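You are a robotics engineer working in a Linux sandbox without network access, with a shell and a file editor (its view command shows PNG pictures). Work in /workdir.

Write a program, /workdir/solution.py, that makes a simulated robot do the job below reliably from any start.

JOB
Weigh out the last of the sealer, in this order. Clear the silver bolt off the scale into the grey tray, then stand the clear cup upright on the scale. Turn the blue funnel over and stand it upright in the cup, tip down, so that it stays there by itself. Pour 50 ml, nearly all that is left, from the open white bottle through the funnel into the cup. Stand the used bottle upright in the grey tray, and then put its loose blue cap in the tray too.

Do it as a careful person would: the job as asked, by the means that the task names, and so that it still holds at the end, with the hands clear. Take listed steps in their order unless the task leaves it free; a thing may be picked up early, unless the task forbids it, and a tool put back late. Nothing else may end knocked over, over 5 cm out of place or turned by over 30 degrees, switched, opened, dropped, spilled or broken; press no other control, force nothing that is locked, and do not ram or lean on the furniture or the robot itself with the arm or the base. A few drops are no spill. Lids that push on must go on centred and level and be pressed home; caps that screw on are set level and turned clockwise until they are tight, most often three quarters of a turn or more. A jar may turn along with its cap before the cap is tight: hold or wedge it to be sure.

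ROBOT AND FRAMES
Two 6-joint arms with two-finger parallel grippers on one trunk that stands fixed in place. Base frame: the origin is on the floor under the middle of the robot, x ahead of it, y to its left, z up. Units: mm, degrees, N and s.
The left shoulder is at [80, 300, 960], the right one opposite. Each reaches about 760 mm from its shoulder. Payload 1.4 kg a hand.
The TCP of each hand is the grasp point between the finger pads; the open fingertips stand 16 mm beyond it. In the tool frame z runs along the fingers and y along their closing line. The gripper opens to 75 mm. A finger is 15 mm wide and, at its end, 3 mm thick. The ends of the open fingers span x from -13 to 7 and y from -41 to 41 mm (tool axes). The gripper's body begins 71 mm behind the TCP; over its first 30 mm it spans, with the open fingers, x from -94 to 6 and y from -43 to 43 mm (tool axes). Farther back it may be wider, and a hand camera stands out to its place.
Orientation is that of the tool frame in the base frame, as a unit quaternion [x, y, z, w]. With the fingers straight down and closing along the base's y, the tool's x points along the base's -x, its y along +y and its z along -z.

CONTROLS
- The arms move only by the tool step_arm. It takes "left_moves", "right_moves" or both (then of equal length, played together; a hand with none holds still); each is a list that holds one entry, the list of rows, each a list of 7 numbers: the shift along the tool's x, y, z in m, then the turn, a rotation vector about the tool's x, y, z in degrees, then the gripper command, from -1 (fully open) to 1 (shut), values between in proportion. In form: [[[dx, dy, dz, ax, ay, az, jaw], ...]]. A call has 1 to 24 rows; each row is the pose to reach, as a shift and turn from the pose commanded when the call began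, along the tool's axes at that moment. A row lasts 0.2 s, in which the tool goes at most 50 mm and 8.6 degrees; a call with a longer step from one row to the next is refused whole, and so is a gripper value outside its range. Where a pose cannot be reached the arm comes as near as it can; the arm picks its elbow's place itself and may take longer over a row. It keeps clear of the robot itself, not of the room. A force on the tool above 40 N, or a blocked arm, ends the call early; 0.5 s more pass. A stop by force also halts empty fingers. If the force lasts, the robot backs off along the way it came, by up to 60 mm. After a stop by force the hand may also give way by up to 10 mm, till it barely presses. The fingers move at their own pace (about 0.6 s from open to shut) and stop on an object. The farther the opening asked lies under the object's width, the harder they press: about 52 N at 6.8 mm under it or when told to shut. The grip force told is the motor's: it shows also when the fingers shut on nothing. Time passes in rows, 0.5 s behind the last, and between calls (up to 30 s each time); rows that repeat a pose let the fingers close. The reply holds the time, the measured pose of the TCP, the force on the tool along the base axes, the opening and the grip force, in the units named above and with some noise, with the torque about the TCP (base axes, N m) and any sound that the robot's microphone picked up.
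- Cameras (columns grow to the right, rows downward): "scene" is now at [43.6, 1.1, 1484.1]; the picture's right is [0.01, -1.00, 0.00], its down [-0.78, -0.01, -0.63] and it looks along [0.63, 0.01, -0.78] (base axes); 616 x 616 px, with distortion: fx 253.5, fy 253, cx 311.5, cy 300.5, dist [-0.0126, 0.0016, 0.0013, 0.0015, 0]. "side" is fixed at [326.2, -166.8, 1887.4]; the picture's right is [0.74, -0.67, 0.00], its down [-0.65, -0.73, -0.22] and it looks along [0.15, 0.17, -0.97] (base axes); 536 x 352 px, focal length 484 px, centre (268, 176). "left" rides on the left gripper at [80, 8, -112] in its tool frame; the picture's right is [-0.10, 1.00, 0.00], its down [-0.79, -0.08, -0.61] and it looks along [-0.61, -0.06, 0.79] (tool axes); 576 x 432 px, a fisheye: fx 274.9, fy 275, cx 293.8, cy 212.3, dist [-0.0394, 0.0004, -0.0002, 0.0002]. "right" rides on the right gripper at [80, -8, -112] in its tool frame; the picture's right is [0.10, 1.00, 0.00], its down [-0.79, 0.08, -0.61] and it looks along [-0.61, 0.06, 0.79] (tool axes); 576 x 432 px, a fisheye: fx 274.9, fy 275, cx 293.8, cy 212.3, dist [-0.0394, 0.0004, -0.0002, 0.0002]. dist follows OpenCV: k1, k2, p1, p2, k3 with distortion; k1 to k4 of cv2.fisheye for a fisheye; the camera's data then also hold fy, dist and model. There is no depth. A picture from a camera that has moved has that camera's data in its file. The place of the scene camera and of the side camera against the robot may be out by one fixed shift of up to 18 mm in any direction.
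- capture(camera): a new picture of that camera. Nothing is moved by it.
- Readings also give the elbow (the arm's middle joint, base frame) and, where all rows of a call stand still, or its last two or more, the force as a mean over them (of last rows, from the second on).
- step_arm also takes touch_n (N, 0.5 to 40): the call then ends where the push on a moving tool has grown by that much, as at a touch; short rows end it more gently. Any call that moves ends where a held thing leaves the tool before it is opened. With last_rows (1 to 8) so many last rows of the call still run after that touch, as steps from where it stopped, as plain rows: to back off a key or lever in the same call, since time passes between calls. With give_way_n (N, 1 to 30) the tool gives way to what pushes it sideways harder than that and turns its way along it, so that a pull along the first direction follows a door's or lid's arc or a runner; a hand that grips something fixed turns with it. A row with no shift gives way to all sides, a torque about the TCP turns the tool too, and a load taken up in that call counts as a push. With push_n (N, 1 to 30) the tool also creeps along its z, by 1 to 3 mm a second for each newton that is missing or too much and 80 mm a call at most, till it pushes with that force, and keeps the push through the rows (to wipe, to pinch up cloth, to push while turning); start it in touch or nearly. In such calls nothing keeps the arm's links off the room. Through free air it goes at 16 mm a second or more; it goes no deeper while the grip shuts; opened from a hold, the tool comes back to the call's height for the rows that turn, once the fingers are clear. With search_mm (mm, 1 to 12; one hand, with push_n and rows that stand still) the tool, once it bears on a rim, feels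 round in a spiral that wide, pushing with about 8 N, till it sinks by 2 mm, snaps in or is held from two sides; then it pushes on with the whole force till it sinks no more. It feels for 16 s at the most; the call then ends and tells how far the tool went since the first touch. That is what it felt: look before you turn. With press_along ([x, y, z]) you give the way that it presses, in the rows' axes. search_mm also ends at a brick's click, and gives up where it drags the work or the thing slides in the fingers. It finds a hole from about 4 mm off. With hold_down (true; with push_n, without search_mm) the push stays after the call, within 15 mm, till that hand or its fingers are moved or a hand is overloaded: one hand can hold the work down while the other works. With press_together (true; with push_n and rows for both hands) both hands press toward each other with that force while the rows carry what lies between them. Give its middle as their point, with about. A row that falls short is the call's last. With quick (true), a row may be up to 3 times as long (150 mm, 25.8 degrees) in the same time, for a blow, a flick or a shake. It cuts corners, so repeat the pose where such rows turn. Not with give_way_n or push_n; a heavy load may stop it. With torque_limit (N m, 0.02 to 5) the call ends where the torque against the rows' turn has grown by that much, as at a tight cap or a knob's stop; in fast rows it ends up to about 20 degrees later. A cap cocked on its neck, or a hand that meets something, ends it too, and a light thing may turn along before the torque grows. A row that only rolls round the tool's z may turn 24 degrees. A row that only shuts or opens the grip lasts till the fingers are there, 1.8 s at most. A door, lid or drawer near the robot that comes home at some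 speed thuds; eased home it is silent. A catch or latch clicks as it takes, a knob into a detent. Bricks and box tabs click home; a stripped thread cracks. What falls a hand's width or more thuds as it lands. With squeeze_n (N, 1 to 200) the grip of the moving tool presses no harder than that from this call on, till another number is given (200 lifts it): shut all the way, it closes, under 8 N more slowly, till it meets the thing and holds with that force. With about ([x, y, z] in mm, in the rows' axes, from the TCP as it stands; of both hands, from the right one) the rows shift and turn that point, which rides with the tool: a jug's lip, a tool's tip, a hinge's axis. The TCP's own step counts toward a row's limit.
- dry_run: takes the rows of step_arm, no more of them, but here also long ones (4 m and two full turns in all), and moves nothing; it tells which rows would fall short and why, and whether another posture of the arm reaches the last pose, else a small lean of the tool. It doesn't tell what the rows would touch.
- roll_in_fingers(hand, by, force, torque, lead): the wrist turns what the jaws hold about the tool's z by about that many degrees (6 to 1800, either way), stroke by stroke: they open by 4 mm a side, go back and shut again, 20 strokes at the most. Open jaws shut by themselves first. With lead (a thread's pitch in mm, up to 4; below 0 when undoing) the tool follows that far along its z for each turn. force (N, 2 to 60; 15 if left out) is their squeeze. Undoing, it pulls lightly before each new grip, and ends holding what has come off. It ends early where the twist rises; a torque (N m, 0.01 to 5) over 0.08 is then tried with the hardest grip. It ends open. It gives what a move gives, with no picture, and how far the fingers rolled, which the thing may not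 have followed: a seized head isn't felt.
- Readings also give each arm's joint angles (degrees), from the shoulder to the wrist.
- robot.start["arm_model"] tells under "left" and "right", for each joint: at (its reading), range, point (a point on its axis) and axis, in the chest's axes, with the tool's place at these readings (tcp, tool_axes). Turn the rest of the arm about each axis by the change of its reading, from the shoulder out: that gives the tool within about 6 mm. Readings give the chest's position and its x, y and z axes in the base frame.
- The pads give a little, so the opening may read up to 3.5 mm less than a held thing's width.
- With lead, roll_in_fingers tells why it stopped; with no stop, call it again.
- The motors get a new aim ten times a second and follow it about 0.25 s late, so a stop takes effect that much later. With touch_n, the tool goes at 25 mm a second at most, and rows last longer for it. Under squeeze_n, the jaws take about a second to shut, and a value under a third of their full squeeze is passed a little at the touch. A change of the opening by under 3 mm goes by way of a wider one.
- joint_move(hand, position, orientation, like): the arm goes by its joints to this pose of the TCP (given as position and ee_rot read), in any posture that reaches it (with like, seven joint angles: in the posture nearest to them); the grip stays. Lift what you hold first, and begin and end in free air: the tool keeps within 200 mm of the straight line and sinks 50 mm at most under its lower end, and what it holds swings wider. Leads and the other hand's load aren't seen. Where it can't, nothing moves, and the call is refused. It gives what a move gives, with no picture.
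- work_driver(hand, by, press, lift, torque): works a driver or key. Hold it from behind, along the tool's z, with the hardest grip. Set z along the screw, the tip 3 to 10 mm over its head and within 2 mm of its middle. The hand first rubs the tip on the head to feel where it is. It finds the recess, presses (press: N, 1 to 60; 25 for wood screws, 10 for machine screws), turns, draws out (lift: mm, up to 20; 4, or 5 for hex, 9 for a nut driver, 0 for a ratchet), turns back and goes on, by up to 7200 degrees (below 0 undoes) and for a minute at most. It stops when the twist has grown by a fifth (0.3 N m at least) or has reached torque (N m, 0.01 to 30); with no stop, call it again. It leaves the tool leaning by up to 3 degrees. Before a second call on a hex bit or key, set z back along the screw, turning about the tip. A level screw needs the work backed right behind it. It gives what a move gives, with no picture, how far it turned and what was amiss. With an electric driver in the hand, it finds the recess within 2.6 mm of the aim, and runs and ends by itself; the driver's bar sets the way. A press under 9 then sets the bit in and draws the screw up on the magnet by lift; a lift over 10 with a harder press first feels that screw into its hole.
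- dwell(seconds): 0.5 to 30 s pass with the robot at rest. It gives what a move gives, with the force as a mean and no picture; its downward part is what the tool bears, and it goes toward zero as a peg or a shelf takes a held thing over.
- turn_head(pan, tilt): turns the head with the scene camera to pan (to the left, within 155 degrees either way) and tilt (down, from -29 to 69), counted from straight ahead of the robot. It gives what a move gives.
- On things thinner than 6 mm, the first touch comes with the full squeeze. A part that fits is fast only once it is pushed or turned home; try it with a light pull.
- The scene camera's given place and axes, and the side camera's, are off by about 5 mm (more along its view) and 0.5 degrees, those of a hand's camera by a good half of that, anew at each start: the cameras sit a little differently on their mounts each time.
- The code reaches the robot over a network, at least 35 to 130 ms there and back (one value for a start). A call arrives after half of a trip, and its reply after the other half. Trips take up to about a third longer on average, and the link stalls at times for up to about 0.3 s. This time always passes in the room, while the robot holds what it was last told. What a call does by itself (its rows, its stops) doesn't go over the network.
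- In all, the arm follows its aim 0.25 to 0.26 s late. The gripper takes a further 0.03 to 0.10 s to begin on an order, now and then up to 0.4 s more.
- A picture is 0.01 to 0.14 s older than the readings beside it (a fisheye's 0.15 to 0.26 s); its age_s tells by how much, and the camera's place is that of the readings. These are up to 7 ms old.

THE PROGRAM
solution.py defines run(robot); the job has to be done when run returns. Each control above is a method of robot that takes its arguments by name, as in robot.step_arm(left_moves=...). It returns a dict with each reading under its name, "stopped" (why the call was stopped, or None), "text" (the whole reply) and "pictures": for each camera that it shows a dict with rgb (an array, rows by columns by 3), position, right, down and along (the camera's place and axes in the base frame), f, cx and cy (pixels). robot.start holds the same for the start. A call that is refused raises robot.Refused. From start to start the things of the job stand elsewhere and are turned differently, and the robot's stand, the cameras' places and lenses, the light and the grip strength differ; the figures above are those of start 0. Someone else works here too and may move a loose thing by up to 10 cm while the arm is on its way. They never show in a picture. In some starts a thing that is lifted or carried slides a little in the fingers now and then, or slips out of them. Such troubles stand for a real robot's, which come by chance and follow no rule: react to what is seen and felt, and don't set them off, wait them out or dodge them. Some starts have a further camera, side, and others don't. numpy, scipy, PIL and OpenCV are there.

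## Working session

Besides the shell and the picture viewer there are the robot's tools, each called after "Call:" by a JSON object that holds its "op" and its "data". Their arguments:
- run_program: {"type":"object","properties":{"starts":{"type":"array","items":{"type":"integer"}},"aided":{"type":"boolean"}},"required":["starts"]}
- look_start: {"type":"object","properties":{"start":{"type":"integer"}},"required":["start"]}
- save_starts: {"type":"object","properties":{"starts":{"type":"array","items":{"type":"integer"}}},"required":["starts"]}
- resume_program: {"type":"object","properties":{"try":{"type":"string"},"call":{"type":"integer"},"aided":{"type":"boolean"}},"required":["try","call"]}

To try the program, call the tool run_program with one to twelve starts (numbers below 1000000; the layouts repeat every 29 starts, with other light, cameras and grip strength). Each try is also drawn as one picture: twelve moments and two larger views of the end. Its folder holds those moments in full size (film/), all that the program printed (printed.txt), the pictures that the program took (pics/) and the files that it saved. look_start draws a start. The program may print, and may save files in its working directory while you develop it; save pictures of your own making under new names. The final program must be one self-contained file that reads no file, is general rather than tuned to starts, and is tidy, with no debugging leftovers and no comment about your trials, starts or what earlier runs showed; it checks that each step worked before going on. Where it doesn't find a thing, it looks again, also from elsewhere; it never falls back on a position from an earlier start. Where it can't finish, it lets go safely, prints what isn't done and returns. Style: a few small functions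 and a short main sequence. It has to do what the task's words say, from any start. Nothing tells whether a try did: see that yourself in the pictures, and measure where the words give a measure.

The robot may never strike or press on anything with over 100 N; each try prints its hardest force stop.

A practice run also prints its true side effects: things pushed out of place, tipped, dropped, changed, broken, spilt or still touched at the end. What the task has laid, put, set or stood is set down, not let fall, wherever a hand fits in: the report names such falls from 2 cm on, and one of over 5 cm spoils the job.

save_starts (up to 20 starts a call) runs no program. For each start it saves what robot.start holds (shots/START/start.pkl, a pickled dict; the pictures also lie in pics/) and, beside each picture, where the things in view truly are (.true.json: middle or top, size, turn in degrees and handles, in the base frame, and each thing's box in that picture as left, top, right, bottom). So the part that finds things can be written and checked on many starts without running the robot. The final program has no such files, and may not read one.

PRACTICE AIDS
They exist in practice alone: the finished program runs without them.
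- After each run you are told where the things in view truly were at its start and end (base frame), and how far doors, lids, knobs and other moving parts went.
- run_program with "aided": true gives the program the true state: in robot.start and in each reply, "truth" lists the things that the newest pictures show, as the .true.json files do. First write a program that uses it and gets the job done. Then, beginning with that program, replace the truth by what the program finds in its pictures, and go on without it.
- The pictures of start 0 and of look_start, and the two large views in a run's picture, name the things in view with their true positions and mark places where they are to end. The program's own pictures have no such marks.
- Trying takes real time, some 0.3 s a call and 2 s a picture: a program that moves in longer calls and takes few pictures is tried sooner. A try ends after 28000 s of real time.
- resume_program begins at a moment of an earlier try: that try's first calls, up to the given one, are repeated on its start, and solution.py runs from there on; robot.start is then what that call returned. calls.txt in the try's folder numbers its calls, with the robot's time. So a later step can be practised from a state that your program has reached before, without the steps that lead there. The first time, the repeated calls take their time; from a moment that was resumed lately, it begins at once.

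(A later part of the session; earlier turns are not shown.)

```bash
cd /workdir; mkdir -p dev; cat > dev/tr.py <<'E'
import json,pickle,glob
def truth(s):
    d={}
    for f in sorted(glob.glob(f'/workdir/shots/{s}/pics/*.true.json')):
        for t in json.load(open(f))['things']: d.setdefault(t['name'],t)
    return d
def start(s): return pickle.load(open(f'/workdir/shots/{s}/start.pkl','rb'))
E
cd dev; python3 -c "
from tr import *
names=set()
for s in range(40): names|=set(truth(s))
print(names)
for n in sorted(names):
    if 'router' in n: continue
    print(n)
    for s in range(40):
        t=truth(s).get(n)
        if t: print('  ',s,t.get('centre',t.get('top')),t.get('size'),t.get('yaw'),t.get('tilt'),t.get('foot_top_z'))
"
```

```text
{'kitchen scale pan', 'black router burr', 'laminate sealer bottle', 'bolt', 'toggle clamp arm', 'collet nut', 'mixing cup', 'funnel', 'lid', 'scrap tray', 'slim router burr', 'kitchen scale', 'medium router burr', 'toggle clamp lever', 'carbon offcut', 'burr stand', 'spindle tool', 'kitchen scale tare button', 'thick router burr'}
bolt
   0 [585.0, 22.0, 827.0] [58.0, 20.0, 17.0] -134.0 0 [818.0, 835.0]
   1 [523.0, 47.0, 827.0] [58.0, 20.0, 17.0] -81.0 0 [818.0, 835.0]
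   2 [606.0, 85.0, 827.0] [58.0, 20.0, 17.0] 62.0 0 [818.0, 835.0]
   3 [544.0, -66.0, 827.0] [58.0, 20.0, 17.0] -9.0 0 [818.0, 835.0]
   4 [609.0, 46.0, 827.0] [58.0, 20.0, 17.0] -117.0 0 [818.0, 835.0]
   5 [571.0, 42.0, 827.0] [58.0, 20.0, 17.0] -131.0 0 [818.0, 835.0]
   6 [559.0, 34.0, 827.0] [58.0, 20.0, 17.0] -136.0 0 [818.0, 835.0]
   7 [576.0, 133.0, 827.0] [58.0, 20.0, 17.0] -15.0 0 [818.0, 835.0]
   8 [604.0, 54.0, 827.0] [58.0, 20.0, 17.0] -170.0 0 [818.0, 835.0]
   9 [633.0, 158.0, 827.0] [58.0, 20.0, 17.0] -157.0 0 [818.0, 835.0]
   10 [538.0, 38.0, 827.0] [58.0, 20.0, 17.0] -15.0 0 [818.0, 835.0]
   11 [523.0, -54.0, 827.0] [58.0, 20.0, 17.0] -36.0 0 [818.0, 835.0]
   12 [567.0, 18.0, 827.0] [58.0, 20.0, 17.0] 157.0 0 [818.0, 835.0]
   13 [583.0, 60.0, 827.0] [58.0, 20.0, 17.0] -50.0 0 [818.0, 835.0]
   14 [485.0, 100.0, 827.0] [58.0, 20.0, 17.0] -166.0 0 [818.0, 835.0]
   15 [516.0, 18.0, 827.0] [58.0, 20.0, 17.0] 46.0 0 [818.0, 835.0]
   16 [537.0, 142.0, 827.0] [58.0, 20.0, 17.0] 155.0 0 [818.0, 835.0]
   17 [622.0, 33.0, 827.0] [58.0, 20.0, 17.0] -142.0 0 [818.0, 835.0]
   18 [632.0, 130.0, 827.0] [58.0, 20.0, 17.0] -42.0 0 [818.0, 835.0]
   19 [640.0, 114.0, 827.0] [58.0, 20.0, 17.0] 35.0 0 [818.0, 835.0]
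   20 [471.0, 66.0, 827.0] [58.0, 20.0, 17.0] -147.0 0 [818.0, 835.0]
   21 [667.0, 96.0, 827.0] [58.0, 20.0, 17.0] 72.0 0 [818.0, 835.0]
   22 [601.0, 85.0, 827.0] [58.0, 20.0, 17.0] -151.0 0 [818.0, 835.0]
   23 [583.0, 21.0, 827.0] [58.0, 20.0, 17.0] -64.0 0 [818.0, 835.0]
   24 [531.0, 24.0, 827.0] [58.0, 20.0, 17.0] 166.0 0 [818.0, 835.0]
   25 [545.0, 32.0, 827.0] [58.0, 20.0, 17.0] -89.0 0 [818.0, 835.0]
   26 [632.0, 49.0, 827.0] [58.0, 20.0, 17.0] -172.0 0 [818.0, 835.0]
   27 [527.0, -21.0, 827.0] [58.0, 20.0, 17.0] 12.0 0 [818.0, 835.0]
   28 [633.0, 60.0, 827.0] [58.0, 20.0, 17.0] -57.0 0 [818.0, 835.0]
   29 [585.0, 22.0, 827.0] [58.0, 20.0, 17.0] -134.0 0 [818.0, 835.0]
   30 [523.0, 47.0, 827.0] [58.0, 20.0, 17.0] -81.0 0 [818.0, 835.0]
   31 [606.0, 85.0, 827.0] [58.0, 20.0, 17.0] 62.0 0 [818.0, 835.0]
   32 [544.0, -66.0, 827.0] [58.0, 20.0, 17.0] -9.0 0 [818.0, 835.0]
   33 [609.0, 46.0, 827.0] [58.0, 20.0, 17.0] -117.0 0 [818.0, 835.0]
   34 [571.0, 42.0, 827.0] [58.0, 20.0, 17.0] -131.0 0 [818.0, 835.0]
   35 [559.0, 34.0, 827.0] [58.0, 20.0, 17.0] -136.0 0 [818.0, 835.0]
   36 [576.0, 133.0, 827.0] [58.0, 20.0, 17.0] -15.0 0 [818.0, 835.0]
   37 [604.0, 54.0, 827.0] [58.0, 20.0, 17.0] -170.0 0 [818.0, 835.0]
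   38 [633.0, 158.0, 827.0] [58.0, 20.0, 17.0] -157.0 0 [818.0, 835.0]
   39 [538.0, 38.0, 827.0] [58.0, 20.0, 17.0] -15.0 0 [818.0, 835.0]
burr stand
   0 [700.0, 480.0, 815.0] [124.0, 44.0, 30.0] -90.0 0 [800.0, 830.0]
   1 [650.0, 480.0, 815.0] [124.0, 44.0, 30.0] -90.0 0 [800.0, 830.0]
   2 [700.0, 480.0, 815.0] [124.0, 44.0, 30.0] -90.0 0 [800.0, 830.0]
   3 [600.0, 430.0, 815.0] [124.0, 44.0, 30.0] -90.0 0 [800.0, 830.0]
   4 [600.0, 530.0, 815.0] [124.0, 44.0, 30.0] -90.0 0 [800.0, 830.0]
   5 [650.0, 480.0, 815.0] [124.0, 44.0, 30.0] -90.0 0 [800.0, 830.0]
   6 [650.0, 480.0, 815.0] [124.0, 44.0, 30.0] -90.0 0 [800.0, 830.0]
   7 [650.0, 530.0, 815.0] [124.0, 44.0, 30.0] -90.0 0 [800.0, 830.0]
   8 [650.0, 480.0, 815.0] [124.0, 44.0, 30.0] -90.0 0 [800.0, 830.0]
   9 [650.0, 530.0, 815.0] [124.0, 44.0, 30.0] -90.0 0 [800.0, 830.0]
   10 [650.0, 480.0, 815.0] [124.0, 44.0, 30.0] -90.0 0 [800.0, 830.0]
   11 [650.0, 430.0, 815.0] [124.0, 44.0, 30.0] -90.0 0 [800.0, 830.0]
   12 [700.0, 480.0, 815.0] [124.0, 44.0, 30.0] -90.0 0 [800.0, 830.0]
   13 [650.0, 530.0, 815.0] [124.0, 44.0, 30.0] -90.0 0 [800.0, 830.0]
   14 [600.0, 530.0, 815.0] [124.0, 44.0, 30.0] -90.0 0 [800.0, 830.0]
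   15 [600.0, 480.0, 815.0] [124.0, 44.0, 30.0] -90.0 0 [800.0, 830.0]
   16 [650.0, 530.0, 815.0] [124.0, 44.0, 30.0] -90.0 0 [800.0, 830.0]
   17 [700.0, 430.0, 815.0] [124.0, 44.0, 30.0] -90.0 0 [800.0, 830.0]
   18 [700.0, 530.0, 815.0] [124.0, 44.0, 30.0] -90.0 0 [800.0, 830.0]
   19 [650.0, 480.0, 815.0] [124.0, 44.0, 30.0] -90.0 0 [800.0, 830.0]
   20 [600.0, 430.0, 815.0] [124.0, 44.0, 30.0] -90.0 0 [800.0, 830.0]
   21 [650.0, 530.0, 815.0] [124.0, 44.0, 30.0] -90.0 0 [800.0, 830.0]
   22 [650.0, 480.0, 815.0] [124.0, 44.0, 30.0] -90.0 0 [800.0, 830.0]
   23 [600.0, 430.0, 815.0] [124.0, 44.0, 30.0] -90.0 0 [800.0, 830.0]
   24 [600.0, 480.0, 815.0] [124.0, 44.0, 30.0] -90.0 0 [800.0, 830.0]
   25 [650.0, 430.0, 815.0] [124.0, 44.0, 30.0] -90.0 0 [800.0, 830.0]
   26 [650.0, 480.0, 815.0] [124.0, 44.0, 30.0] -90.0 0 [800.0, 830.0]
   27 [600.0, 430.0, 815.0] [124.0, 44.0, 30.0] -90.0 0 [800.0, 830.0]
   28 [650.0, 480.0, 815.0] [124.0, 44.0, 30.0] -90.0 0 [800.0, 830.0]
   29 [700.0, 480.0, 815.0] [124.0, 44.0, 30.0] -90.0 0 [800.0, 830.0]
   30 [650.0, 480.0, 815.0] [124.0, 44.0, 30.0] -90.0 0 [800.0, 830.0]
   31 [700.0, 480.0, 815.0] [124.0, 44.0, 30.0] -90.0 0 [800.0, 830.0]
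   32 [600.0, 430.0, 815.0] [124.0, 44.0, 30.0] -90.0 0 [800.0, 830.0]
   33 [600.0, 530.0, 815.0] [124.0, 44.0, 30.0] -90.0 0 [800.0, 830.0]
   34 [650.0, 480.0, 815.0] [124.0, 44.0, 30.0] -90.0 0 [800.0, 830.0]
   35 [650.0, 480.0, 815.0] [124.0, 44.0, 30.0] -90.0 0 [800.0, 830.0]
   36 [650.0, 530.0, 815.0] [124.0, 44.0, 30.0] -90.0 0 [800.0, 830.0]
   37 [650.0, 480.0, 815.0] [124.0, 44.0, 30.0] -90.0 0 [800.0, 830.0]
   38 [650.0, 530.0, 815.0] [124.0, 44.0, 30.0] -90.0 0 [800.0, 830.0]
   39 [650.0, 480.0, 815.0] [124.0, 44.0, 30.0] -90.0 0 [800.0, 830.0]
carbon offcut
   1 [815.0, -479.0, 911.0] [76.0, 69.0, 168.0] -90.0 1 [826.0, 995.0]
   4 [765.0, -429.0, 911.0] [76.0, 69.0, 168.0] -90.0 1 [826.0, 995.0]
   6 [815.0, -479.0, 911.0] [76.0, 69.0, 168.0] -90.0 1 [826.0, 995.0]
   7 [815.0, -429.0, 911.0] [76.0, 69.0, 168.0] -90.0 1 [826.0, 995.0]
   14 [765.0, -429.0, 911.0] [76.0, 69.0, 168.0] -90.0 1 [826.0, 995.0]
   16 [815.0, -429.0, 911.0] [76.0, 69.0, 168.0] -90.0 1 [826.0, 995.0]
   21 [815.0, -429.0, 911.0] [76.0, 69.0, 168.0] -90.0 1 [826.0, 995.0]
   23 [765.0, -529.0, 911.0] [76.0, 69.0, 168.0] -90.0 1 [826.0, 995.0]
   24 [765.0, -479.0, 911.0] [76.0, 69.0, 168.0] -90.0 1 [826.0, 995.0]
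   28 [815.0, -479.0, 911.0] [76.0, 69.0, 168.0] -90.0 1 [826.0, 995.0]
   30 [815.0, -479.0, 911.0] [76.0, 69.0, 168.0] -90.0 1 [826.0, 995.0]
   33 [765.0, -429.0, 911.0] [76.0, 69.0, 168.0] -90.0 1 [826.0, 995.0]
   35 [815.0, -479.0, 911.0] [76.0, 69.0, 168.0] -90.0 1 [826.0, 995.0]
   36 [815.0, -429.0, 911.0] [76.0, 69.0, 168.0] -90.0 1 [826.0, 995.0]
collet nut
   23 [740.0, -42.0, 850.0] [42.0, 40.0, 24.0] 0.0 90 [830.0, 870.0]
   27 [740.0, -42.0, 850.0] [42.0, 40.0, 24.0] 0.0 90 [830.0, 870.0]
funnel
   0 [600.0, 240.0, 862.0] [135.0, 115.0, 125.0] -90.0 0 [800.0, 925.0]
   1 [550.0, 240.0, 862.0] [135.0, 115.0, 125.0] -90.0 0 [800.0, 925.0]
   2 [600.0, 240.0, 862.0] [135.0, 115.0, 125.0] -90.0 0 [800.0, 925.0]
   3 [500.0, 190.0, 862.0] [135.0, 115.0, 125.0] -90.0 0 [800.0, 925.0]
   4 [500.0, 290.0, 862.0] [135.0, 115.0, 125.0] -90.0 0 [800.0, 925.0]
   5 [550.0, 240.0, 862.0] [135.0, 115.0, 125.0] -90.0 0 [800.0, 925.0]
   6 [550.0, 240.0, 862.0] [135.0, 115.0, 125.0] -90.0 0 [800.0, 925.0]
   7 [550.0, 290.0, 862.0] [135.0, 115.0, 125.0] -90.0 0 [800.0, 925.0]
   8 [550.0, 240.0, 862.0] [135.0, 115.0, 125.0] -90.0 0 [800.0, 925.0]
   9 [550.0, 290.0, 862.0] [135.0, 115.0, 125.0] -90.0 0 [800.0, 925.0]
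   10 [550.0, 240.0, 862.0] [135.0, 115.0, 125.0] -90.0 0 [800.0, 925.0]
   11 [550.0, 190.0, 862.0] [135.0, 115.0, 125.0] -90.0 0 [800.0, 925.0]
   12 [600.0, 240.0, 862.0] [135.0, 115.0, 125.0] -90.0 0 [800.0, 925.0]
   13 [550.0, 290.0, 862.0] [135.0, 115.0, 125.0] -90.0 0 [800.0, 925.0]
   14 [500.0, 290.0, 862.0] [135.0, 115.0, 125.0] -90.0 0 [800.0, 925.0]
   15 [500.0, 240.0, 862.0] [135.0, 115.0, 125.0] -90.0 0 [800.0, 925.0]
   16 [550.0, 290.0, 862.0] [135.0, 115.0, 125.0] -90.0 0 [800.0, 925.0]
   17 [600.0, 190.0, 862.0] [135.0, 115.0, 125.0] -90.0 0 [800.0, 925.0]
   18 [600.0, 290.0, 862.0] [135.0, 115.0, 125.0] -90.0 0 [800.0, 925.0]
   19 [550.0, 240.0, 862.0] [135.0, 115.0, 125.0] -90.0 0 [800.0, 925.0]
   20 [500.0, 190.0, 862.0] [135.0, 115.0, 125.0] -90.0 0 [800.0, 925.0]
   21 [550.0, 290.0, 862.0] [135.0, 115.0, 125.0] -90.0 0 [800.0, 925.0]
   22 [550.0, 240.0, 862.0] [135.0, 115.0, 125.0] -90.0 0 [800.0, 925.0]
   23 [500.0, 190.0, 862.0] [135.0, 115.0, 125.0] -90.0 0 [800.0, 925.0]
   24 [500.0, 240.0, 862.0] [135.0, 115.0, 125.0] -90.0 0 [800.0, 925.0]
   25 [550.0, 190.0, 862.0] [135.0, 115.0, 125.0] -90.0 0 [800.0, 925.0]
   26 [550.0, 240.0, 862.0] [135.0, 115.0, 125.0] -90.0 0 [800.0, 925.0]
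   27 [500.0, 190.0, 862.0] [135.0, 115.0, 125.0] -90.0 0 [800.0, 925.0]
   28 [550.0, 240.0, 862.0] [135.0, 115.0, 125.0] -90.0 0 [800.0, 925.0]
   29 [600.0, 240.0, 862.0] [135.0, 115.0, 125.0] -90.0 0 [800.0, 925.0]
   30 [550.0, 240.0, 862.0] [135.0, 115.0, 125.0] -90.0 0 [800.0, 925.0]
   31 [600.0, 240.0, 862.0] [135.0, 115.0, 125.0] -90.0 0 [800.0, 925.0]
   32 [500.0, 190.0, 862.0] [135.0, 115.0, 125.0] -90.0 0 [800.0, 925.0]
   33 [500.0, 290.0, 862.0] [135.0, 115.0, 125.0] -90.0 0 [800.0, 925.0]
   34 [550.0, 240.0, 862.0] [135.0, 115.0, 125.0] -90.0 0 [800.0, 925.0]
   35 [550.0, 240.0, 862.0] [135.0, 115.0, 125.0] -90.0 0 [800.0, 925.0]
   36 [550.0, 290.0, 862.0] [135.0, 115.0, 125.0] -90.0 0 [800.0, 925.0]
   37 [550.0, 240.0, 862.0] [135.0, 115.0, 125.0] -90.0 0 [800.0, 925.0]
   38 [550.0, 290.0, 862.0] [135.0, 115.0, 125.0] -90.0 0 [800.0, 925.0]
   39 [550.0, 240.0, 862.0] [135.0, 115.0, 125.0] -90.0 0 [800.0, 925.0]
kitchen scale
   0 [620.0, 50.0, 809.0] [170.0, 220.0, 18.0] -90.0 0 [800.0, 818.0]
   1 [570.0, 50.0, 809.0] [170.0, 220.0, 18.0] -90.0 0 [800.0, 818.0]
   2 [620.0, 50.0, 809.0] [170.0, 220.0, 18.0] -90.0 0 [800.0, 818.0]
   3 [520.0, 0.0, 809.0] [170.0, 220.0, 18.0] -90.0 0 [800.0, 818.0]
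   4 [520.0, 100.0, 809.0] [170.0, 220.0, 18.0] -90.0 0 [800.0, 818.0]
   5 [570.0, 50.0, 809.0] [170.0, 220.0, 18.0] -90.0 0 [800.0, 818.0]
   6 [570.0, 50.0, 809.0] [170.0, 220.0, 18.0] -90.0 0 [800.0, 818.0]
   7 [570.0, 100.0, 809.0] [170.0, 220.0, 18.0] -90.0 0 [800.0, 818.0]
   8 [570.0, 50.0, 809.0] [170.0, 220.0, 18.0] -90.0 0 [800.0, 818.0]
   9 [570.0, 100.0, 809.0] [170.0, 220.0, 18.0] -90.0 0 [800.0, 818.0]
   10 [570.0, 50.0, 809.0] [170.0, 220.0, 18.0] -90.0 0 [800.0, 818.0]
   11 [570.0, 0.0, 809.0] [170.0, 220.0, 18.0] -90.0 0 [800.0, 818.0]
   12 [620.0, 50.0, 809.0] [170.0, 220.0, 18.0] -90.0 0 [800.0, 818.0]
   13 [570.0, 100.0, 809.0] [170.0, 220.0, 18.0] -90.0 0 [800.0, 818.0]
   14 [520.0, 100.0, 809.0] [170.0, 220.0, 18.0] -90.0 0 [800.0, 818.0]
   15 [520.0, 50.0, 809.0] [170.0, 220.0, 18.0] -90.0 0 [800.0, 818.0]
   16 [570.0, 100.0, 809.0] [170.0, 220.0, 18.0] -90.0 0 [800.0, 818.0]
   17 [620.0, 0.0, 809.0] [170.0, 220.0, 18.0] -90.0 0 [800.0, 818.0]
   18 [620.0, 100.0, 809.0] [170.0, 220.0, 18.0] -90.0 0 [800.0, 818.0]
   19 [570.0, 50.0, 809.0] [170.0, 220.0, 18.0] -90.0 0 [800.0, 818.0]
   20 [520.0, 0.0, 809.0] [170.0, 220.0, 18.0] -90.0 0 [800.0, 818.0]
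   21 [570.0, 100.0, 809.0] [170.0, 220.0, 18.0] -90.0 0 [800.0, 818.0]
   22 [570.0, 50.0, 809.0] [170.0, 220.0, 18.0] -90.0 0 [800.0, 818.0]
   23 [520.0, 0.0, 809.0] [170.0, 220.0, 18.0] -90.0 0 [800.0, 818.0]
   24 [520.0, 50.0, 809.0] [170.0, 220.0, 18.0] -90.0 0 [800.0, 818.0]
   25 [570.0, 0.0, 809.0] [170.0, 220.0, 18.0] -90.0 0 [800.0, 818.0]
   26 [570.0, 50.0, 809.0] [170.0, 220.0, 18.0] -90.0 0 [800.0, 818.0]
   27 [520.0, 0.0, 809.0] [170.0, 220.0, 18.0] -90.0 0 [800.0, 818.0]
   28 [570.0, 50.0, 809.0] [170.0, 220.0, 18.0] -90.0 0 [800.0, 818.0]
   29 [620.0, 50.0, 809.0] [170.0, 220.0, 18.0] -90.0 0 [800.0, 818.0]
   30 [570.0, 50.0, 809.0] [170.0, 220.0, 18.0] -90.0 0 [800.0, 818.0]
   31 [620.0, 50.0, 809.0] [170.0, 220.0, 18.0] -90.0 0 [800.0, 818.0]
   32 [520.0, 0.0, 809.0] [170.0, 220.0, 18.0] -90.0 0 [800.0, 818.0]
   33 [520.0, 100.0, 809.0] [170.0, 220.0, 18.0] -90.0 0 [800.0, 818.0]
   34 [570.0, 50.0, 809.0] [170.0, 220.0, 18.0] -90.0 0 [800.0, 818.0]
   35 [570.0, 50.0, 809.0] [170.0, 220.0, 18.0] -90.0 0 [800.0, 818.0]
   36 [570.0, 100.0, 809.0] [170.0, 220.0, 18.0] -90.0 0 [800.0, 818.0]
   37 [570.0, 50.0, 809.0] [170.0, 220.0, 18.0] -90.0 0 [800.0, 818.0]
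   38 [570.0, 100.0, 809.0] [170.0, 220.0, 18.0] -90.0 0 [800.0, 818.0]
   39 [570.0, 50.0, 809.0] [170.0, 220.0, 18.0] -90.0 0 [800.0, 818.0]
kitchen scale pan
   0 [638.0, 50.0, 818.0] [146.0, 140.0] -90.0 None None
   1 [588.0, 50.0, 818.0] [146.0, 140.0] -90.0 None None
   2 [638.0, 50.0, 818.0] [146.0, 140.0] -90.0 None None
   3 [538.0, 0.0, 818.0] [146.0, 140.0] -90.0 None None
   4 [538.0, 100.0, 818.0] [146.0, 140.0] -90.0 None None
   5 [588.0, 50.0, 818.0] [146.0, 140.0] -90.0 None None
   6 [588.0, 50.0, 818.0] [146.0, 140.0] -90.0 None None
   7 [588.0, 100.0, 818.0] [146.0, 140.0] -90.0 None None
   8 [588.0, 50.0, 818.0] [146.0, 140.0] -90.0 None None
   9 [588.0, 100.0, 818.0] [146.0, 140.0] -90.0 None None
   10 [588.0, 50.0, 818.0] [146.0, 140.0] -90.0 None None
   11 [588.0, 0.0, 818.0] [146.0, 140.0] -90.0 None None
   12 [638.0, 50.0, 818.0] [146.0, 140.0] -90.0 None None
   13 [588.0, 100.0, 818.0] [146.0, 140.0] -90.0 None None
   14 [538.0, 100.0, 818.0] [146.0, 140.0] -90.0 None None
   15 [538.0, 50.0, 818.0] [146.0, 140.0] -90.0 None None
   16 [588.0, 100.0, 818.0] [146.0, 140.0] -90.0 None None
   17 [638.0, 0.0, 818.0] [146.0, 140.0] -90.0 None None
   18 [638.0, 100.0, 818.0] [146.0, 140.0] -90.0 None None
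   19 [588.0, 50.0, 818.0] [146.0, 140.0] -90.0 None None
   20 [538.0, 0.0, 818.0] [146.0, 140.0] -90.0 None None
   21 [588.0, 100.0, 818.0] [146.0, 140.0] -90.0 None None
   22 [588.0, 50.0, 818.0] [146.0, 140.0] -90.0 None None
   23 [538.0, 0.0, 818.0] [146.0, 140.0] -90.0 None None
   24 [538.0, 50.0, 818.0] [146.0, 140.0] -90.0 None None
   25 [588.0, 0.0, 818.0] [146.0, 140.0] -90.0 None None
   26 [588.0, 50.0, 818.0] [146.0, 140.0] -90.0 None None
   27 [538.0, 0.0, 818.0] [146.0, 140.0] -90.0 None None
   28 [588.0, 50.0, 818.0] [146.0, 140.0] -90.0 None None
   29 [638.0, 50.0, 818.0] [146.0, 140.0] -90.0 None None
   30 [588.0, 50.0, 818.0] [146.0, 140.0] -90.0 None None
   31 [638.0, 50.0, 818.0] [146.0, 140.0] -90.0 None None
   32 [538.0, 0.0, 818.0] [146.0, 140.0] -90.0 None None
   33 [538.0, 100.0, 818.0] [146.0, 140.0] -90.0 None None
   34 [588.0, 50.0, 818.0] [146.0, 140.0] -90.0 None None
   35 [588.0, 50.0, 818.0] [146.0, 140.0] -90.0 None None
   36 [588.0, 100.0, 818.0] [146.0, 140.0] -90.0 None None
< truncated lines 222-268 >
...68.0] -23.0 0 [800.0, 968.0]
   2 [418.0, -211.0, 884.0] [66.0, 66.0, 168.0] -84.0 0 [800.0, 968.0]
   3 [309.0, -224.0, 884.0] [66.0, 66.0, 168.0] -108.0 0 [800.0, 968.0]
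   4 [321.0, -101.0, 884.0] [66.0, 66.0, 168.0] 59.0 0 [800.0, 968.0]
   5 [381.0, -127.0, 884.0] [66.0, 66.0, 168.0] 118.0 0 [800.0, 968.0]
   6 [399.0, -225.0, 884.0] [66.0, 66.0, 168.0] -59.0 0 [800.0, 968.0]
   7 [502.0, -66.0, 884.0] [66.0, 66.0, 168.0] -98.0 0 [800.0, 968.0]
   8 [405.0, -145.0, 884.0] [66.0, 66.0, 168.0] 171.0 0 [800.0, 968.0]
   9 [460.0, -193.0, 884.0] [66.0, 66.0, 168.0] 6.0 0 [800.0, 968.0]
   10 [449.0, -168.0, 884.0] [66.0, 66.0, 168.0] 5.0 0 [800.0, 968.0]
   11 [455.0, -174.0, 884.0] [66.0, 66.0, 168.0] -92.0 0 [800.0, 968.0]
   12 [466.0, -177.0, 884.0] [66.0, 66.0, 168.0] -22.0 0 [800.0, 968.0]
   13 [367.0, -123.0, 884.0] [66.0, 66.0, 168.0] 74.0 0 [800.0, 968.0]
   14 [345.0, -91.0, 884.0] [66.0, 66.0, 168.0] 134.0 0 [800.0, 968.0]
   15 [426.0, -253.0, 884.0] [66.0, 66.0, 168.0] 3.0 0 [800.0, 968.0]
   16 [439.0, -78.0, 884.0] [66.0, 66.0, 168.0] -43.0 0 [800.0, 968.0]
   17 [458.0, -267.0, 884.0] [66.0, 66.0, 168.0] 31.0 0 [800.0, 968.0]
   18 [430.0, -198.0, 884.0] [66.0, 66.0, 168.0] -73.0 0 [800.0, 968.0]
   19 [397.0, -137.0, 884.0] [66.0, 66.0, 168.0] 103.0 0 [800.0, 968.0]
   20 [329.0, -190.0, 884.0] [66.0, 66.0, 168.0] 3.0 0 [800.0, 968.0]
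   21 [398.0, -171.0, 884.0] [66.0, 66.0, 168.0] -4.0 0 [800.0, 968.0]
   22 [469.0, -223.0, 884.0] [66.0, 66.0, 168.0] -117.0 0 [800.0, 968.0]
   23 [371.0, -164.0, 884.0] [66.0, 66.0, 168.0] 122.0 0 [800.0, 968.0]
   24 [333.0, -159.0, 884.0] [66.0, 66.0, 168.0] -93.0 0 [800.0, 968.0]
   25 [383.0, -174.0, 884.0] [66.0, 66.0, 168.0] -49.0 0 [800.0, 968.0]
   26 [439.0, -201.0, 884.0] [66.0, 66.0, 168.0] 124.0 0 [800.0, 968.0]
   27 [426.0, -165.0, 884.0] [66.0, 66.0, 168.0] 115.0 0 [800.0, 968.0]
   28 [413.0, -258.0, 884.0] [66.0, 66.0, 168.0] -166.0 0 [800.0, 968.0]
   29 [459.0, -245.0, 884.0] [66.0, 66.0, 168.0] -52.0 0 [800.0, 968.0]
   30 [367.0, -230.0, 884.0] [66.0, 66.0, 168.0] -23.0 0 [800.0, 968.0]
   31 [418.0, -211.0, 884.0] [66.0, 66.0, 168.0] -84.0 0 [800.0, 968.0]
   32 [309.0, -224.0, 884.0] [66.0, 66.0, 168.0] -108.0 0 [800.0, 968.0]
   33 [321.0, -101.0, 884.0] [66.0, 66.0, 168.0] 59.0 0 [800.0, 968.0]
   34 [381.0, -127.0, 884.0] [66.0, 66.0, 168.0] 118.0 0 [800.0, 968.0]
   35 [399.0, -225.0, 884.0] [66.0, 66.0, 168.0] -59.0 0 [800.0, 968.0]
   36 [502.0, -66.0, 884.0] [66.0, 66.0, 168.0] -98.0 0 [800.0, 968.0]
   37 [405.0, -145.0, 884.0] [66.0, 66.0, 168.0] 171.0 0 [800.0, 968.0]
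   38 [460.0, -193.0, 884.0] [66.0, 66.0, 168.0] 6.0 0 [800.0, 968.0]
   39 [449.0, -168.0, 884.0] [66.0, 66.0, 168.0] 5.0 0 [800.0, 968.0]
lid
   0 [460.0, -30.0, 808.0] [34.0, 34.0, 16.0] -90.0 0 [800.0, 816.0]
   1 [410.0, -30.0, 808.0] [34.0, 34.0, 16.0] -90.0 0 [800.0, 816.0]
   2 [460.0, -30.0, 808.0] [34.0, 34.0, 16.0] -90.0 0 [800.0, 816.0]
   3 [360.0, -80.0, 808.0] [34.0, 34.0, 16.0] -90.0 0 [800.0, 816.0]
   4 [360.0, 20.0, 808.0] [34.0, 34.0, 16.0] -90.0 0 [800.0, 816.0]
   5 [410.0, -30.0, 808.0] [34.0, 34.0, 16.0] -90.0 0 [800.0, 816.0]
   6 [410.0, -30.0, 808.0] [34.0, 34.0, 16.0] -90.0 0 [800.0, 816.0]
   7 [410.0, 20.0, 808.0] [34.0, 34.0, 16.0] -90.0 0 [800.0, 816.0]
   8 [410.0, -30.0, 808.0] [34.0, 34.0, 16.0] -90.0 0 [800.0, 816.0]
   9 [410.0, 20.0, 808.0] [34.0, 34.0, 16.0] -90.0 0 [800.0, 816.0]
   10 [410.0, -30.0, 808.0] [34.0, 34.0, 16.0] -90.0 0 [800.0, 816.0]
   11 [410.0, -80.0, 808.0] [34.0, 34.0, 16.0] -90.0 0 [800.0, 816.0]
   12 [460.0, -30.0, 808.0] [34.0, 34.0, 16.0] -90.0 0 [800.0, 816.0]
   13 [410.0, 20.0, 808.0] [34.0, 34.0, 16.0] -90.0 0 [800.0, 816.0]
   14 [360.0, 20.0, 808.0] [34.0, 34.0, 16.0] -90.0 0 [800.0, 816.0]
   15 [360.0, -30.0, 808.0] [34.0, 34.0, 16.0] -90.0 0 [800.0, 816.0]
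   16 [410.0, 20.0, 808.0] [34.0, 34.0, 16.0] -90.0 0 [800.0, 816.0]
   17 [460.0, -80.0, 808.0] [34.0, 34.0, 16.0] -90.0 0 [800.0, 816.0]
   18 [460.0, 20.0, 808.0] [34.0, 34.0, 16.0] -90.0 0 [800.0, 816.0]
   19 [410.0, -30.0, 808.0] [34.0, 34.0, 16.0] -90.0 0 [800.0, 816.0]
   20 [360.0, -80.0, 808.0] [34.0, 34.0, 16.0] -90.0 0 [800.0, 816.0]
   21 [410.0, 20.0, 808.0] [34.0, 34.0, 16.0] -90.0 0 [800.0, 816.0]
   22 [410.0, -30.0, 808.0] [34.0, 34.0, 16.0] -90.0 0 [800.0, 816.0]
   23 [360.0, -80.0, 808.0] [34.0, 34.0, 16.0] -90.0 0 [800.0, 816.0]
   24 [360.0, -30.0, 808.0] [34.0, 34.0, 16.0] -90.0 0 [800.0, 816.0]
   25 [410.0, -80.0, 808.0] [34.0, 34.0, 16.0] -90.0 0 [800.0, 816.0]
   26 [410.0, -30.0, 808.0] [34.0, 34.0, 16.0] -90.0 0 [800.0, 816.0]
   27 [360.0, -80.0, 808.0] [34.0, 34.0, 16.0] -90.0 0 [800.0, 816.0]
   28 [410.0, -30.0, 808.0] [34.0, 34.0, 16.0] -90.0 0 [800.0, 816.0]
   29 [460.0, -30.0, 808.0] [34.0, 34.0, 16.0] -90.0 0 [800.0, 816.0]
   30 [410.0, -30.0, 808.0] [34.0, 34.0, 16.0] -90.0 0 [800.0, 816.0]
   31 [460.0, -30.0, 808.0] [34.0, 34.0, 16.0] -90.0 0 [800.0, 816.0]
   32 [360.0, -80.0, 808.0] [34.0, 34.0, 16.0] -90.0 0 [800.0, 816.0]
   33 [360.0, 20.0, 808.0] [34.0, 34.0, 16.0] -90.0 0 [800.0, 816.0]
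   34 [410.0, -30.0, 808.0] [34.0, 34.0, 16.0] -90.0 0 [800.0, 816.0]
   35 [410.0, -30.0, 808.0] [34.0, 34.0, 16.0] -90.0 0 [800.0, 816.0]
   36 [410.0, 20.0, 808.0] [34.0, 34.0, 16.0] -90.0 0 [800.0, 816.0]
   37 [410.0, -30.0, 808.0] [34.0, 34.0, 16.0] -90.0 0 [800.0, 816.0]
   38 [410.0, 20.0, 808.0] [34.0, 34.0, 16.0] -90.0 0 [800.0, 816.0]
   39 [410.0, -30.0, 808.0] [34.0, 34.0, 16.0] -90.0 0 [800.0, 816.0]
mixing cup
   0 [460.0, 180.0, 835.0] [68.0, 66.0, 70.0] -90.0 0 [800.0, 870.0]
   1 [410.0, 180.0, 835.0] [68.0, 66.0, 70.0] -90.0 0 [800.0, 870.0]
   2 [460.0, 180.0, 835.0] [68.0, 66.0, 70.0] -90.0 0 [800.0, 870.0]
   3 [360.0, 130.0, 835.0] [68.0, 66.0, 70.0] -90.0 0 [800.0, 870.0]
   4 [360.0, 230.0, 835.0] [68.0, 66.0, 70.0] -90.0 0 [800.0, 870.0]
   5 [410.0, 180.0, 835.0] [68.0, 66.0, 70.0] -90.0 0 [800.0, 870.0]
   6 [410.0, 180.0, 835.0] [68.0, 66.0, 70.0] -90.0 0 [800.0, 870.0]
   7 [410.0, 230.0, 835.0] [68.0, 66.0, 70.0] -90.0 0 [800.0, 870.0]
   8 [410.0, 180.0, 835.0] [68.0, 66.0, 70.0] -90.0 0 [800.0, 870.0]
   9 [410.0, 230.0, 835.0] [68.0, 66.0, 70.0] -90.0 0 [800.0, 870.0]
   10 [410.0, 180.0, 835.0] [68.0, 66.0, 70.0] -90.0 0 [800.0, 870.0]
   11 [410.0, 130.0, 835.0] [68.0, 66.0, 70.0] -90.0 0 [800.0, 870.0]
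   12 [460.0, 180.0, 835.0] [68.0, 66.0, 70.0] -90.0 0 [800.0, 870.0]
   13 [410.0, 230.0, 835.0] [68.0, 66.0, 70.0] -90.0 0 [800.0, 870.0]
   14 [360.0, 230.0, 835.0] [68.0, 66.0, 70.0] -90.0 0 [800.0, 870.0]
   15 [360.0, 180.0, 835.0] [68.0, 66.0, 70.0] -90.0 0 [800.0, 870.0]
   16 [410.0, 230.0, 835.0] [68.0, 66.0, 70.0] -90.0 0 [800.0, 870.0]
   17 [460.0, 130.0, 835.0] [68.0, 66.0, 70.0] -90.0 0 [800.0, 870.0]
   18 [460.0, 230.0, 835.0] [68.0, 66.0, 70.0] -90.0 0 [800.0, 870.0]
   19 [410.0, 180.0, 835.0] [68.0, 66.0, 70.0] -90.0 0 [800.0, 870.0]
   20 [360.0, 130.0, 835.0] [68.0, 66.0, 70.0] -90.0 0 [800.0, 870.0]
   21 [410.0, 230.0, 835.0] [68.0, 66.0, 70.0] -90.0 0 [800.0, 870.0]
   22 [410.0, 180.0, 835.0] [68.0, 66.0, 70.0] -90.0 0 [800.0, 870.0]
   23 [360.0, 130.0, 835.0] [68.0, 66.0, 70.0] -90.0 0 [800.0, 870.0]
   24 [360.0, 180.0, 835.0] [68.0, 66.0, 70.0] -90.0 0 [800.0, 870.0]
   25 [410.0, 130.0, 835.0] [68.0, 66.0, 70.0] -90.0 0 [800.0, 870.0]
   26 [410.0, 180.0, 835.0] [68.0, 66.0, 70.0] -90.0 0 [800.0, 870.0]
   27 [360.0, 130.0, 835.0] [68.0, 66.0, 70.0] -90.0 0 [800.0, 870.0]
   28 [410.0, 180.0, 835.0] [68.0, 66.0, 70.0] -90.0 0 [800.0, 870.0]
   29 [460.0, 180.0, 835.0] [68.0, 66.0, 70.0] -90.0 0 [800.0, 870.0]
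   30 [410.0, 180.0, 835.0] [68.0, 66.0, 70.0] -90.0 0 [800.0, 870.0]
   31 [460.0, 180.0, 835.0] [68.0, 66.0, 70.0] -90.0 0 [800.0, 870.0]
   32 [360.0, 130.0, 835.0] [68.0, 66.0, 70.0] -90.0 0 [800.0, 870.0]
   33 [360.0, 230.0, 835.0] [68.0, 66.0, 70.0] -90.0 0 [800.0, 870.0]
   34 [410.0, 180.0, 835.0] [68.0, 66.0, 70.0] -90.0 0 [800.0, 870.0]
   35 [410.0, 180.0, 835.0] [68.0, 66.0, 70.0] -90.0 0 [800.0, 870.0]
   36 [410.0, 230.0, 835.0] [68.0, 66.0, 70.0] -90.0 0 [800.0, 870.0]
   37 [410.0, 180.0, 835.0] [68.0, 66.0, 70.0] -90.0 0 [800.0, 870.0]
   38 [410.0, 230.0, 835.0] [68.0, 66.0, 70.0] -90.0 0 [800.0, 870.0]
   39 [410.0, 180.0, 835.0] [68.0, 66.0, 70.0] -90.0 0 [800.0, 870.0]
scrap tray
   0 [646.0, -270.0, 822.0] [200.0, 150.0, 45.0] -101.0 0 [800.0, 845.0]
   1 [589.0, -175.0, 822.0] [200.0, 150.0, 45.0] -94.0 0 [800.0, 845.0]
   2 [662.0, -266.0, 822.0] [200.0, 150.0, 45.0] -71.0 0 [800.0, 845.0]
   3 [562.0, -365.0, 822.0] [200.0, 150.0, 45.0] 72.0 0 [800.0, 845.0]
   4 [507.0, -240.0, 822.0] [200.0, 150.0, 45.0] -60.0 0 [800.0, 845.0]
   5 [574.0, -325.0, 822.0] [200.0, 150.0, 45.0] -137.0 0 [800.0, 845.0]
   6 [629.0, -295.0, 822.0] [200.0, 150.0, 45.0] -82.0 0 [800.0, 845.0]
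   7 [643.0, -197.0, 822.0] [200.0, 150.0, 45.0] 90.0 0 [800.0, 845.0]
   8 [599.0, -242.0, 822.0] [200.0, 150.0, 45.0] 13.0 0 [800.0, 845.0]
   9 [611.0, -277.0, 822.0] [200.0, 150.0, 45.0] 94.0 0 [800.0, 845.0]
   10 [601.0, -188.0, 822.0] [200.0, 150.0, 45.0] -178.0 0 [800.0, 845.0]
   11 [628.0, -330.0, 822.0] [200.0, 150.0, 45.0] 96.0 0 [800.0, 845.0]
   12 [652.0, -230.0, 822.0] [200.0, 150.0, 45.0] -95.0 0 [800.0, 845.0]
   13 [591.0, -228.0, 822.0] [200.0, 150.0, 45.0] 93.0 0 [800.0, 845.0]
   14 [576.0, -101.0, 822.0] [200.0, 150.0, 45.0] 90.0 0 [800.0, 845.0]
   15 [576.0, -317.0, 822.0] [200.0, 150.0, 45.0] -69.0 0 [800.0, 845.0]
   16 [556.0, -255.0, 822.0] [200.0, 150.0, 45.0] -93.0 0 [800.0, 845.0]
   17 [679.0, -234.0, 822.0] [200.0, 150.0, 45.0] -95.0 0 [800.0, 845.0]
   18 [619.0, -220.0, 822.0] [200.0, 150.0, 45.0] 157.0 0 [800.0, 845.0]
   19 [602.0, -156.0, 822.0] [200.0, 150.0, 45.0] -172.0 0 [800.0, 845.0]
   20 [555.0, -275.0, 822.0] [200.0, 150.0, 45.0] 63.0 0 [800.0, 845.0]
   21 [621.0, -249.0, 822.0] [200.0, 150.0, 45.0] 101.0 0 [800.0, 845.0]
   22 [619.0, -204.0, 822.0] [200.0, 150.0, 45.0] 97.0 0 [800.0, 845.0]
   23 [564.0, -273.0, 822.0] [200.0, 150.0, 45.0] -126.0 0 [800.0, 845.0]
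   24 [571.0, -242.0, 822.0] [200.0, 150.0, 45.0] 7.0 0 [800.0, 845.0]
   25 [566.0, -387.0, 822.0] [200.0, 150.0, 45.0] 133.0 0 [800.0, 845.0]
   26 [616.0, -326.0, 822.0] [200.0, 150.0, 45.0] -174.0 0 [800.0, 845.0]
   27 [541.0, -357.0, 822.0] [200.0, 150.0, 45.0] -157.0 0 [800.0, 845.0]
   28 [596.0, -323.0, 822.0] [200.0, 150.0, 45.0] 63.0 0 [800.0, 845.0]
   29 [646.0, -270.0, 822.0] [200.0, 150.0, 45.0] -101.0 0 [800.0, 845.0]
   30 [589.0, -175.0, 822.0] [200.0, 150.0, 45.0] -94.0 0 [800.0, 845.0]
   31 [662.0, -266.0, 822.0] [200.0, 150.0, 45.0] -71.0 0 [800.0, 845.0]
   32 [562.0, -365.0, 822.0] [200.0, 150.0, 45.0] 72.0 0 [800.0, 845.0]
   33 [507.0, -240.0, 822.0] [200.0, 150.0, 45.0] -60.0 0 [800.0, 845.0]
   34 [574.0, -325.0, 822.0] [200.0, 150.0, 45.0] -137.0 0 [800.0, 845.0]
   35 [629.0, -295.0, 822.0] [200.0, 150.0, 45.0] -82.0 0 [800.0, 845.0]
   36 [643.0, -197.0, 822.0] [200.0, 150.0, 45.0] 90.0 0 [800.0, 845.0]
   37 [599.0, -242.0, 822.0] [200.0, 150.0, 45.0] 13.0 0 [800.0, 845.0]
   38 [611.0, -277.0, 822.0] [200.0, 150.0, 45.0] 94.0 0 [800.0, 845.0]
   39 [601.0, -188.0, 822.0] [200.0, 150.0, 45.0] -178.0 0 [800.0, 845.0]
spindle tool
   3 [740.0, 91.0, 867.0] [92.0, 134.0, 268.0] 0.0 90 [800.0, 934.0]
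   4 [740.0, 191.0, 867.0] [92.0, 134.0, 268.0] 0.0 90 [800.0, 934.0]
   5 [790.0, 141.0, 867.0] [92.0, 134.0, 268.0] 0.0 90 [800.0, 934.0]
   8 [790.0, 141.0, 867.0] [92.0, 134.0, 268.0] 0.0 90 [800.0, 934.0]
   10 [790.0, 141.0, 867.0] [92.0, 134.0, 268.0] 0.0 90 [800.0, 934.0]
   11 [790.0, 91.0, 867.0] [92.0, 134.0, 268.0] 0.0 90 [800.0, 934.0]
   14 [740.0, 191.0, 867.0] [92.0, 134.0, 268.0] 0.0 90 [800.0, 934.0]
   15 [740.0, 141.0, 867.0] [92.0, 134.0, 268.0] 0.0 90 [800.0, 934.0]
   19 [790.0, 141.0, 867.0] [92.0, 134.0, 268.0] 0.0 90 [800.0, 934.0]
   20 [740.0, 91.0, 867.0] [92.0, 134.0, 268.0] 0.0 90 [800.0, 934.0]
   22 [790.0, 141.0, 867.0] [92.0, 134.0, 268.0] 0.0 90 [800.0, 934.0]
   23 [740.0, 91.0, 867.0] [92.0, 134.0, 268.0] 0.0 90 [800.0, 934.0]
   24 [740.0, 141.0, 867.0] [92.0, 134.0, 268.0] 0.0 90 [800.0, 934.0]
   25 [790.0, 91.0, 867.0] [92.0, 134.0, 268.0] 0.0 90 [800.0, 934.0]
   26 [790.0, 141.0, 867.0] [92.0, 134.0, 268.0] 0.0 90 [800.0, 934.0]
   27 [740.0, 91.0, 867.0] [92.0, 134.0, 268.0] 0.0 90 [800.0, 934.0]
   32 [740.0, 91.0, 867.0] [92.0, 134.0, 268.0] 0.0 90 [800.0, 934.0]
   33 [740.0, 191.0, 867.0] [92.0, 134.0, 268.0] 0.0 90 [800.0, 934.0]
   34 [790.0, 141.0, 867.0] [92.0, 134.0, 268.0] 0.0 90 [800.0, 934.0]
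   37 [790.0, 141.0, 867.0] [92.0, 134.0, 268.0] 0.0 90 [800.0, 934.0]
   39 [790.0, 141.0, 867.0] [92.0, 134.0, 268.0] 0.0 90 [800.0, 934.0]
toggle clamp arm
   1 [868.0, -297.0, 916.0] None None None None
   6 [868.0, -297.0, 916.0] None None None None
   20 [818.0, -347.0, 916.0] None None None None
   23 [818.0, -347.0, 916.0] None None None None
   27 [818.0, -347.0, 916.0] None None None None
   28 [868.0, -297.0, 916.0] None None None None
   30 [868.0, -297.0, 916.0] None None None None
   35 [868.0, -297.0, 916.0] None None None None
toggle clamp lever
   1 [729.0, -297.0, 917.0] None None None None
   2 [779.0, -297.0, 917.0] None None None None
   3 [679.0, -347.0, 917.0] None None None None
   4 [679.0, -247.0, 917.0] None None None None
   5 [729.0, -297.0, 917.0] None None None None
   6 [729.0, -297.0, 917.0] None None None None
   7 [729.0, -247.0, 917.0] None None None None
   8 [729.0, -297.0, 917.0] None None None None
   9 [729.0, -247.0, 917.0] None None None None
   10 [729.0, -297.0, 917.0] None None None None
   11 [729.0, -347.0, 917.0] None None None None
   12 [779.0, -297.0, 917.0] None None None None
   13 [729.0, -247.0, 917.0] None None None None
   14 [679.0, -247.0, 917.0] None None None None
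   15 [679.0, -297.0, 917.0] None None None None
   16 [729.0, -247.0, 917.0] None None None None
   18 [779.0, -247.0, 917.0] None None None None
   19 [729.0, -297.0, 917.0] None None None None
   20 [679.0, -347.0, 917.0] None None None None
   21 [729.0, -247.0, 917.0] None None None None
   22 [729.0, -297.0, 917.0] None None None None
   23 [679.0, -347.0, 917.0] None None None None
   24 [679.0, -297.0, 917.0] None None None None
   25 [729.0, -347.0, 917.0] None None None None
   26 [729.0, -297.0, 917.0] None None None None
   27 [679.0, -347.0, 917.0] None None None None
   28 [729.0, -297.0, 917.0] None None None None
   30 [729.0, -297.0, 917.0] None None None None
   31 [779.0, -297.0, 917.0] None None None None
   32 [679.0, -347.0, 917.0] None None None None
   33 [679.0, -247.0, 917.0] None None None None
   34 [729.0, -297.0, 917.0] None None None None
   35 [729.0, -297.0, 917.0] None None None None
   36 [729.0, -247.0, 917.0] None None None None
   37 [729.0, -297.0, 917.0] None None None None
   38 [729.0, -247.0, 917.0] None None None None
   39 [729.0, -297.0, 917.0] None None None None
```

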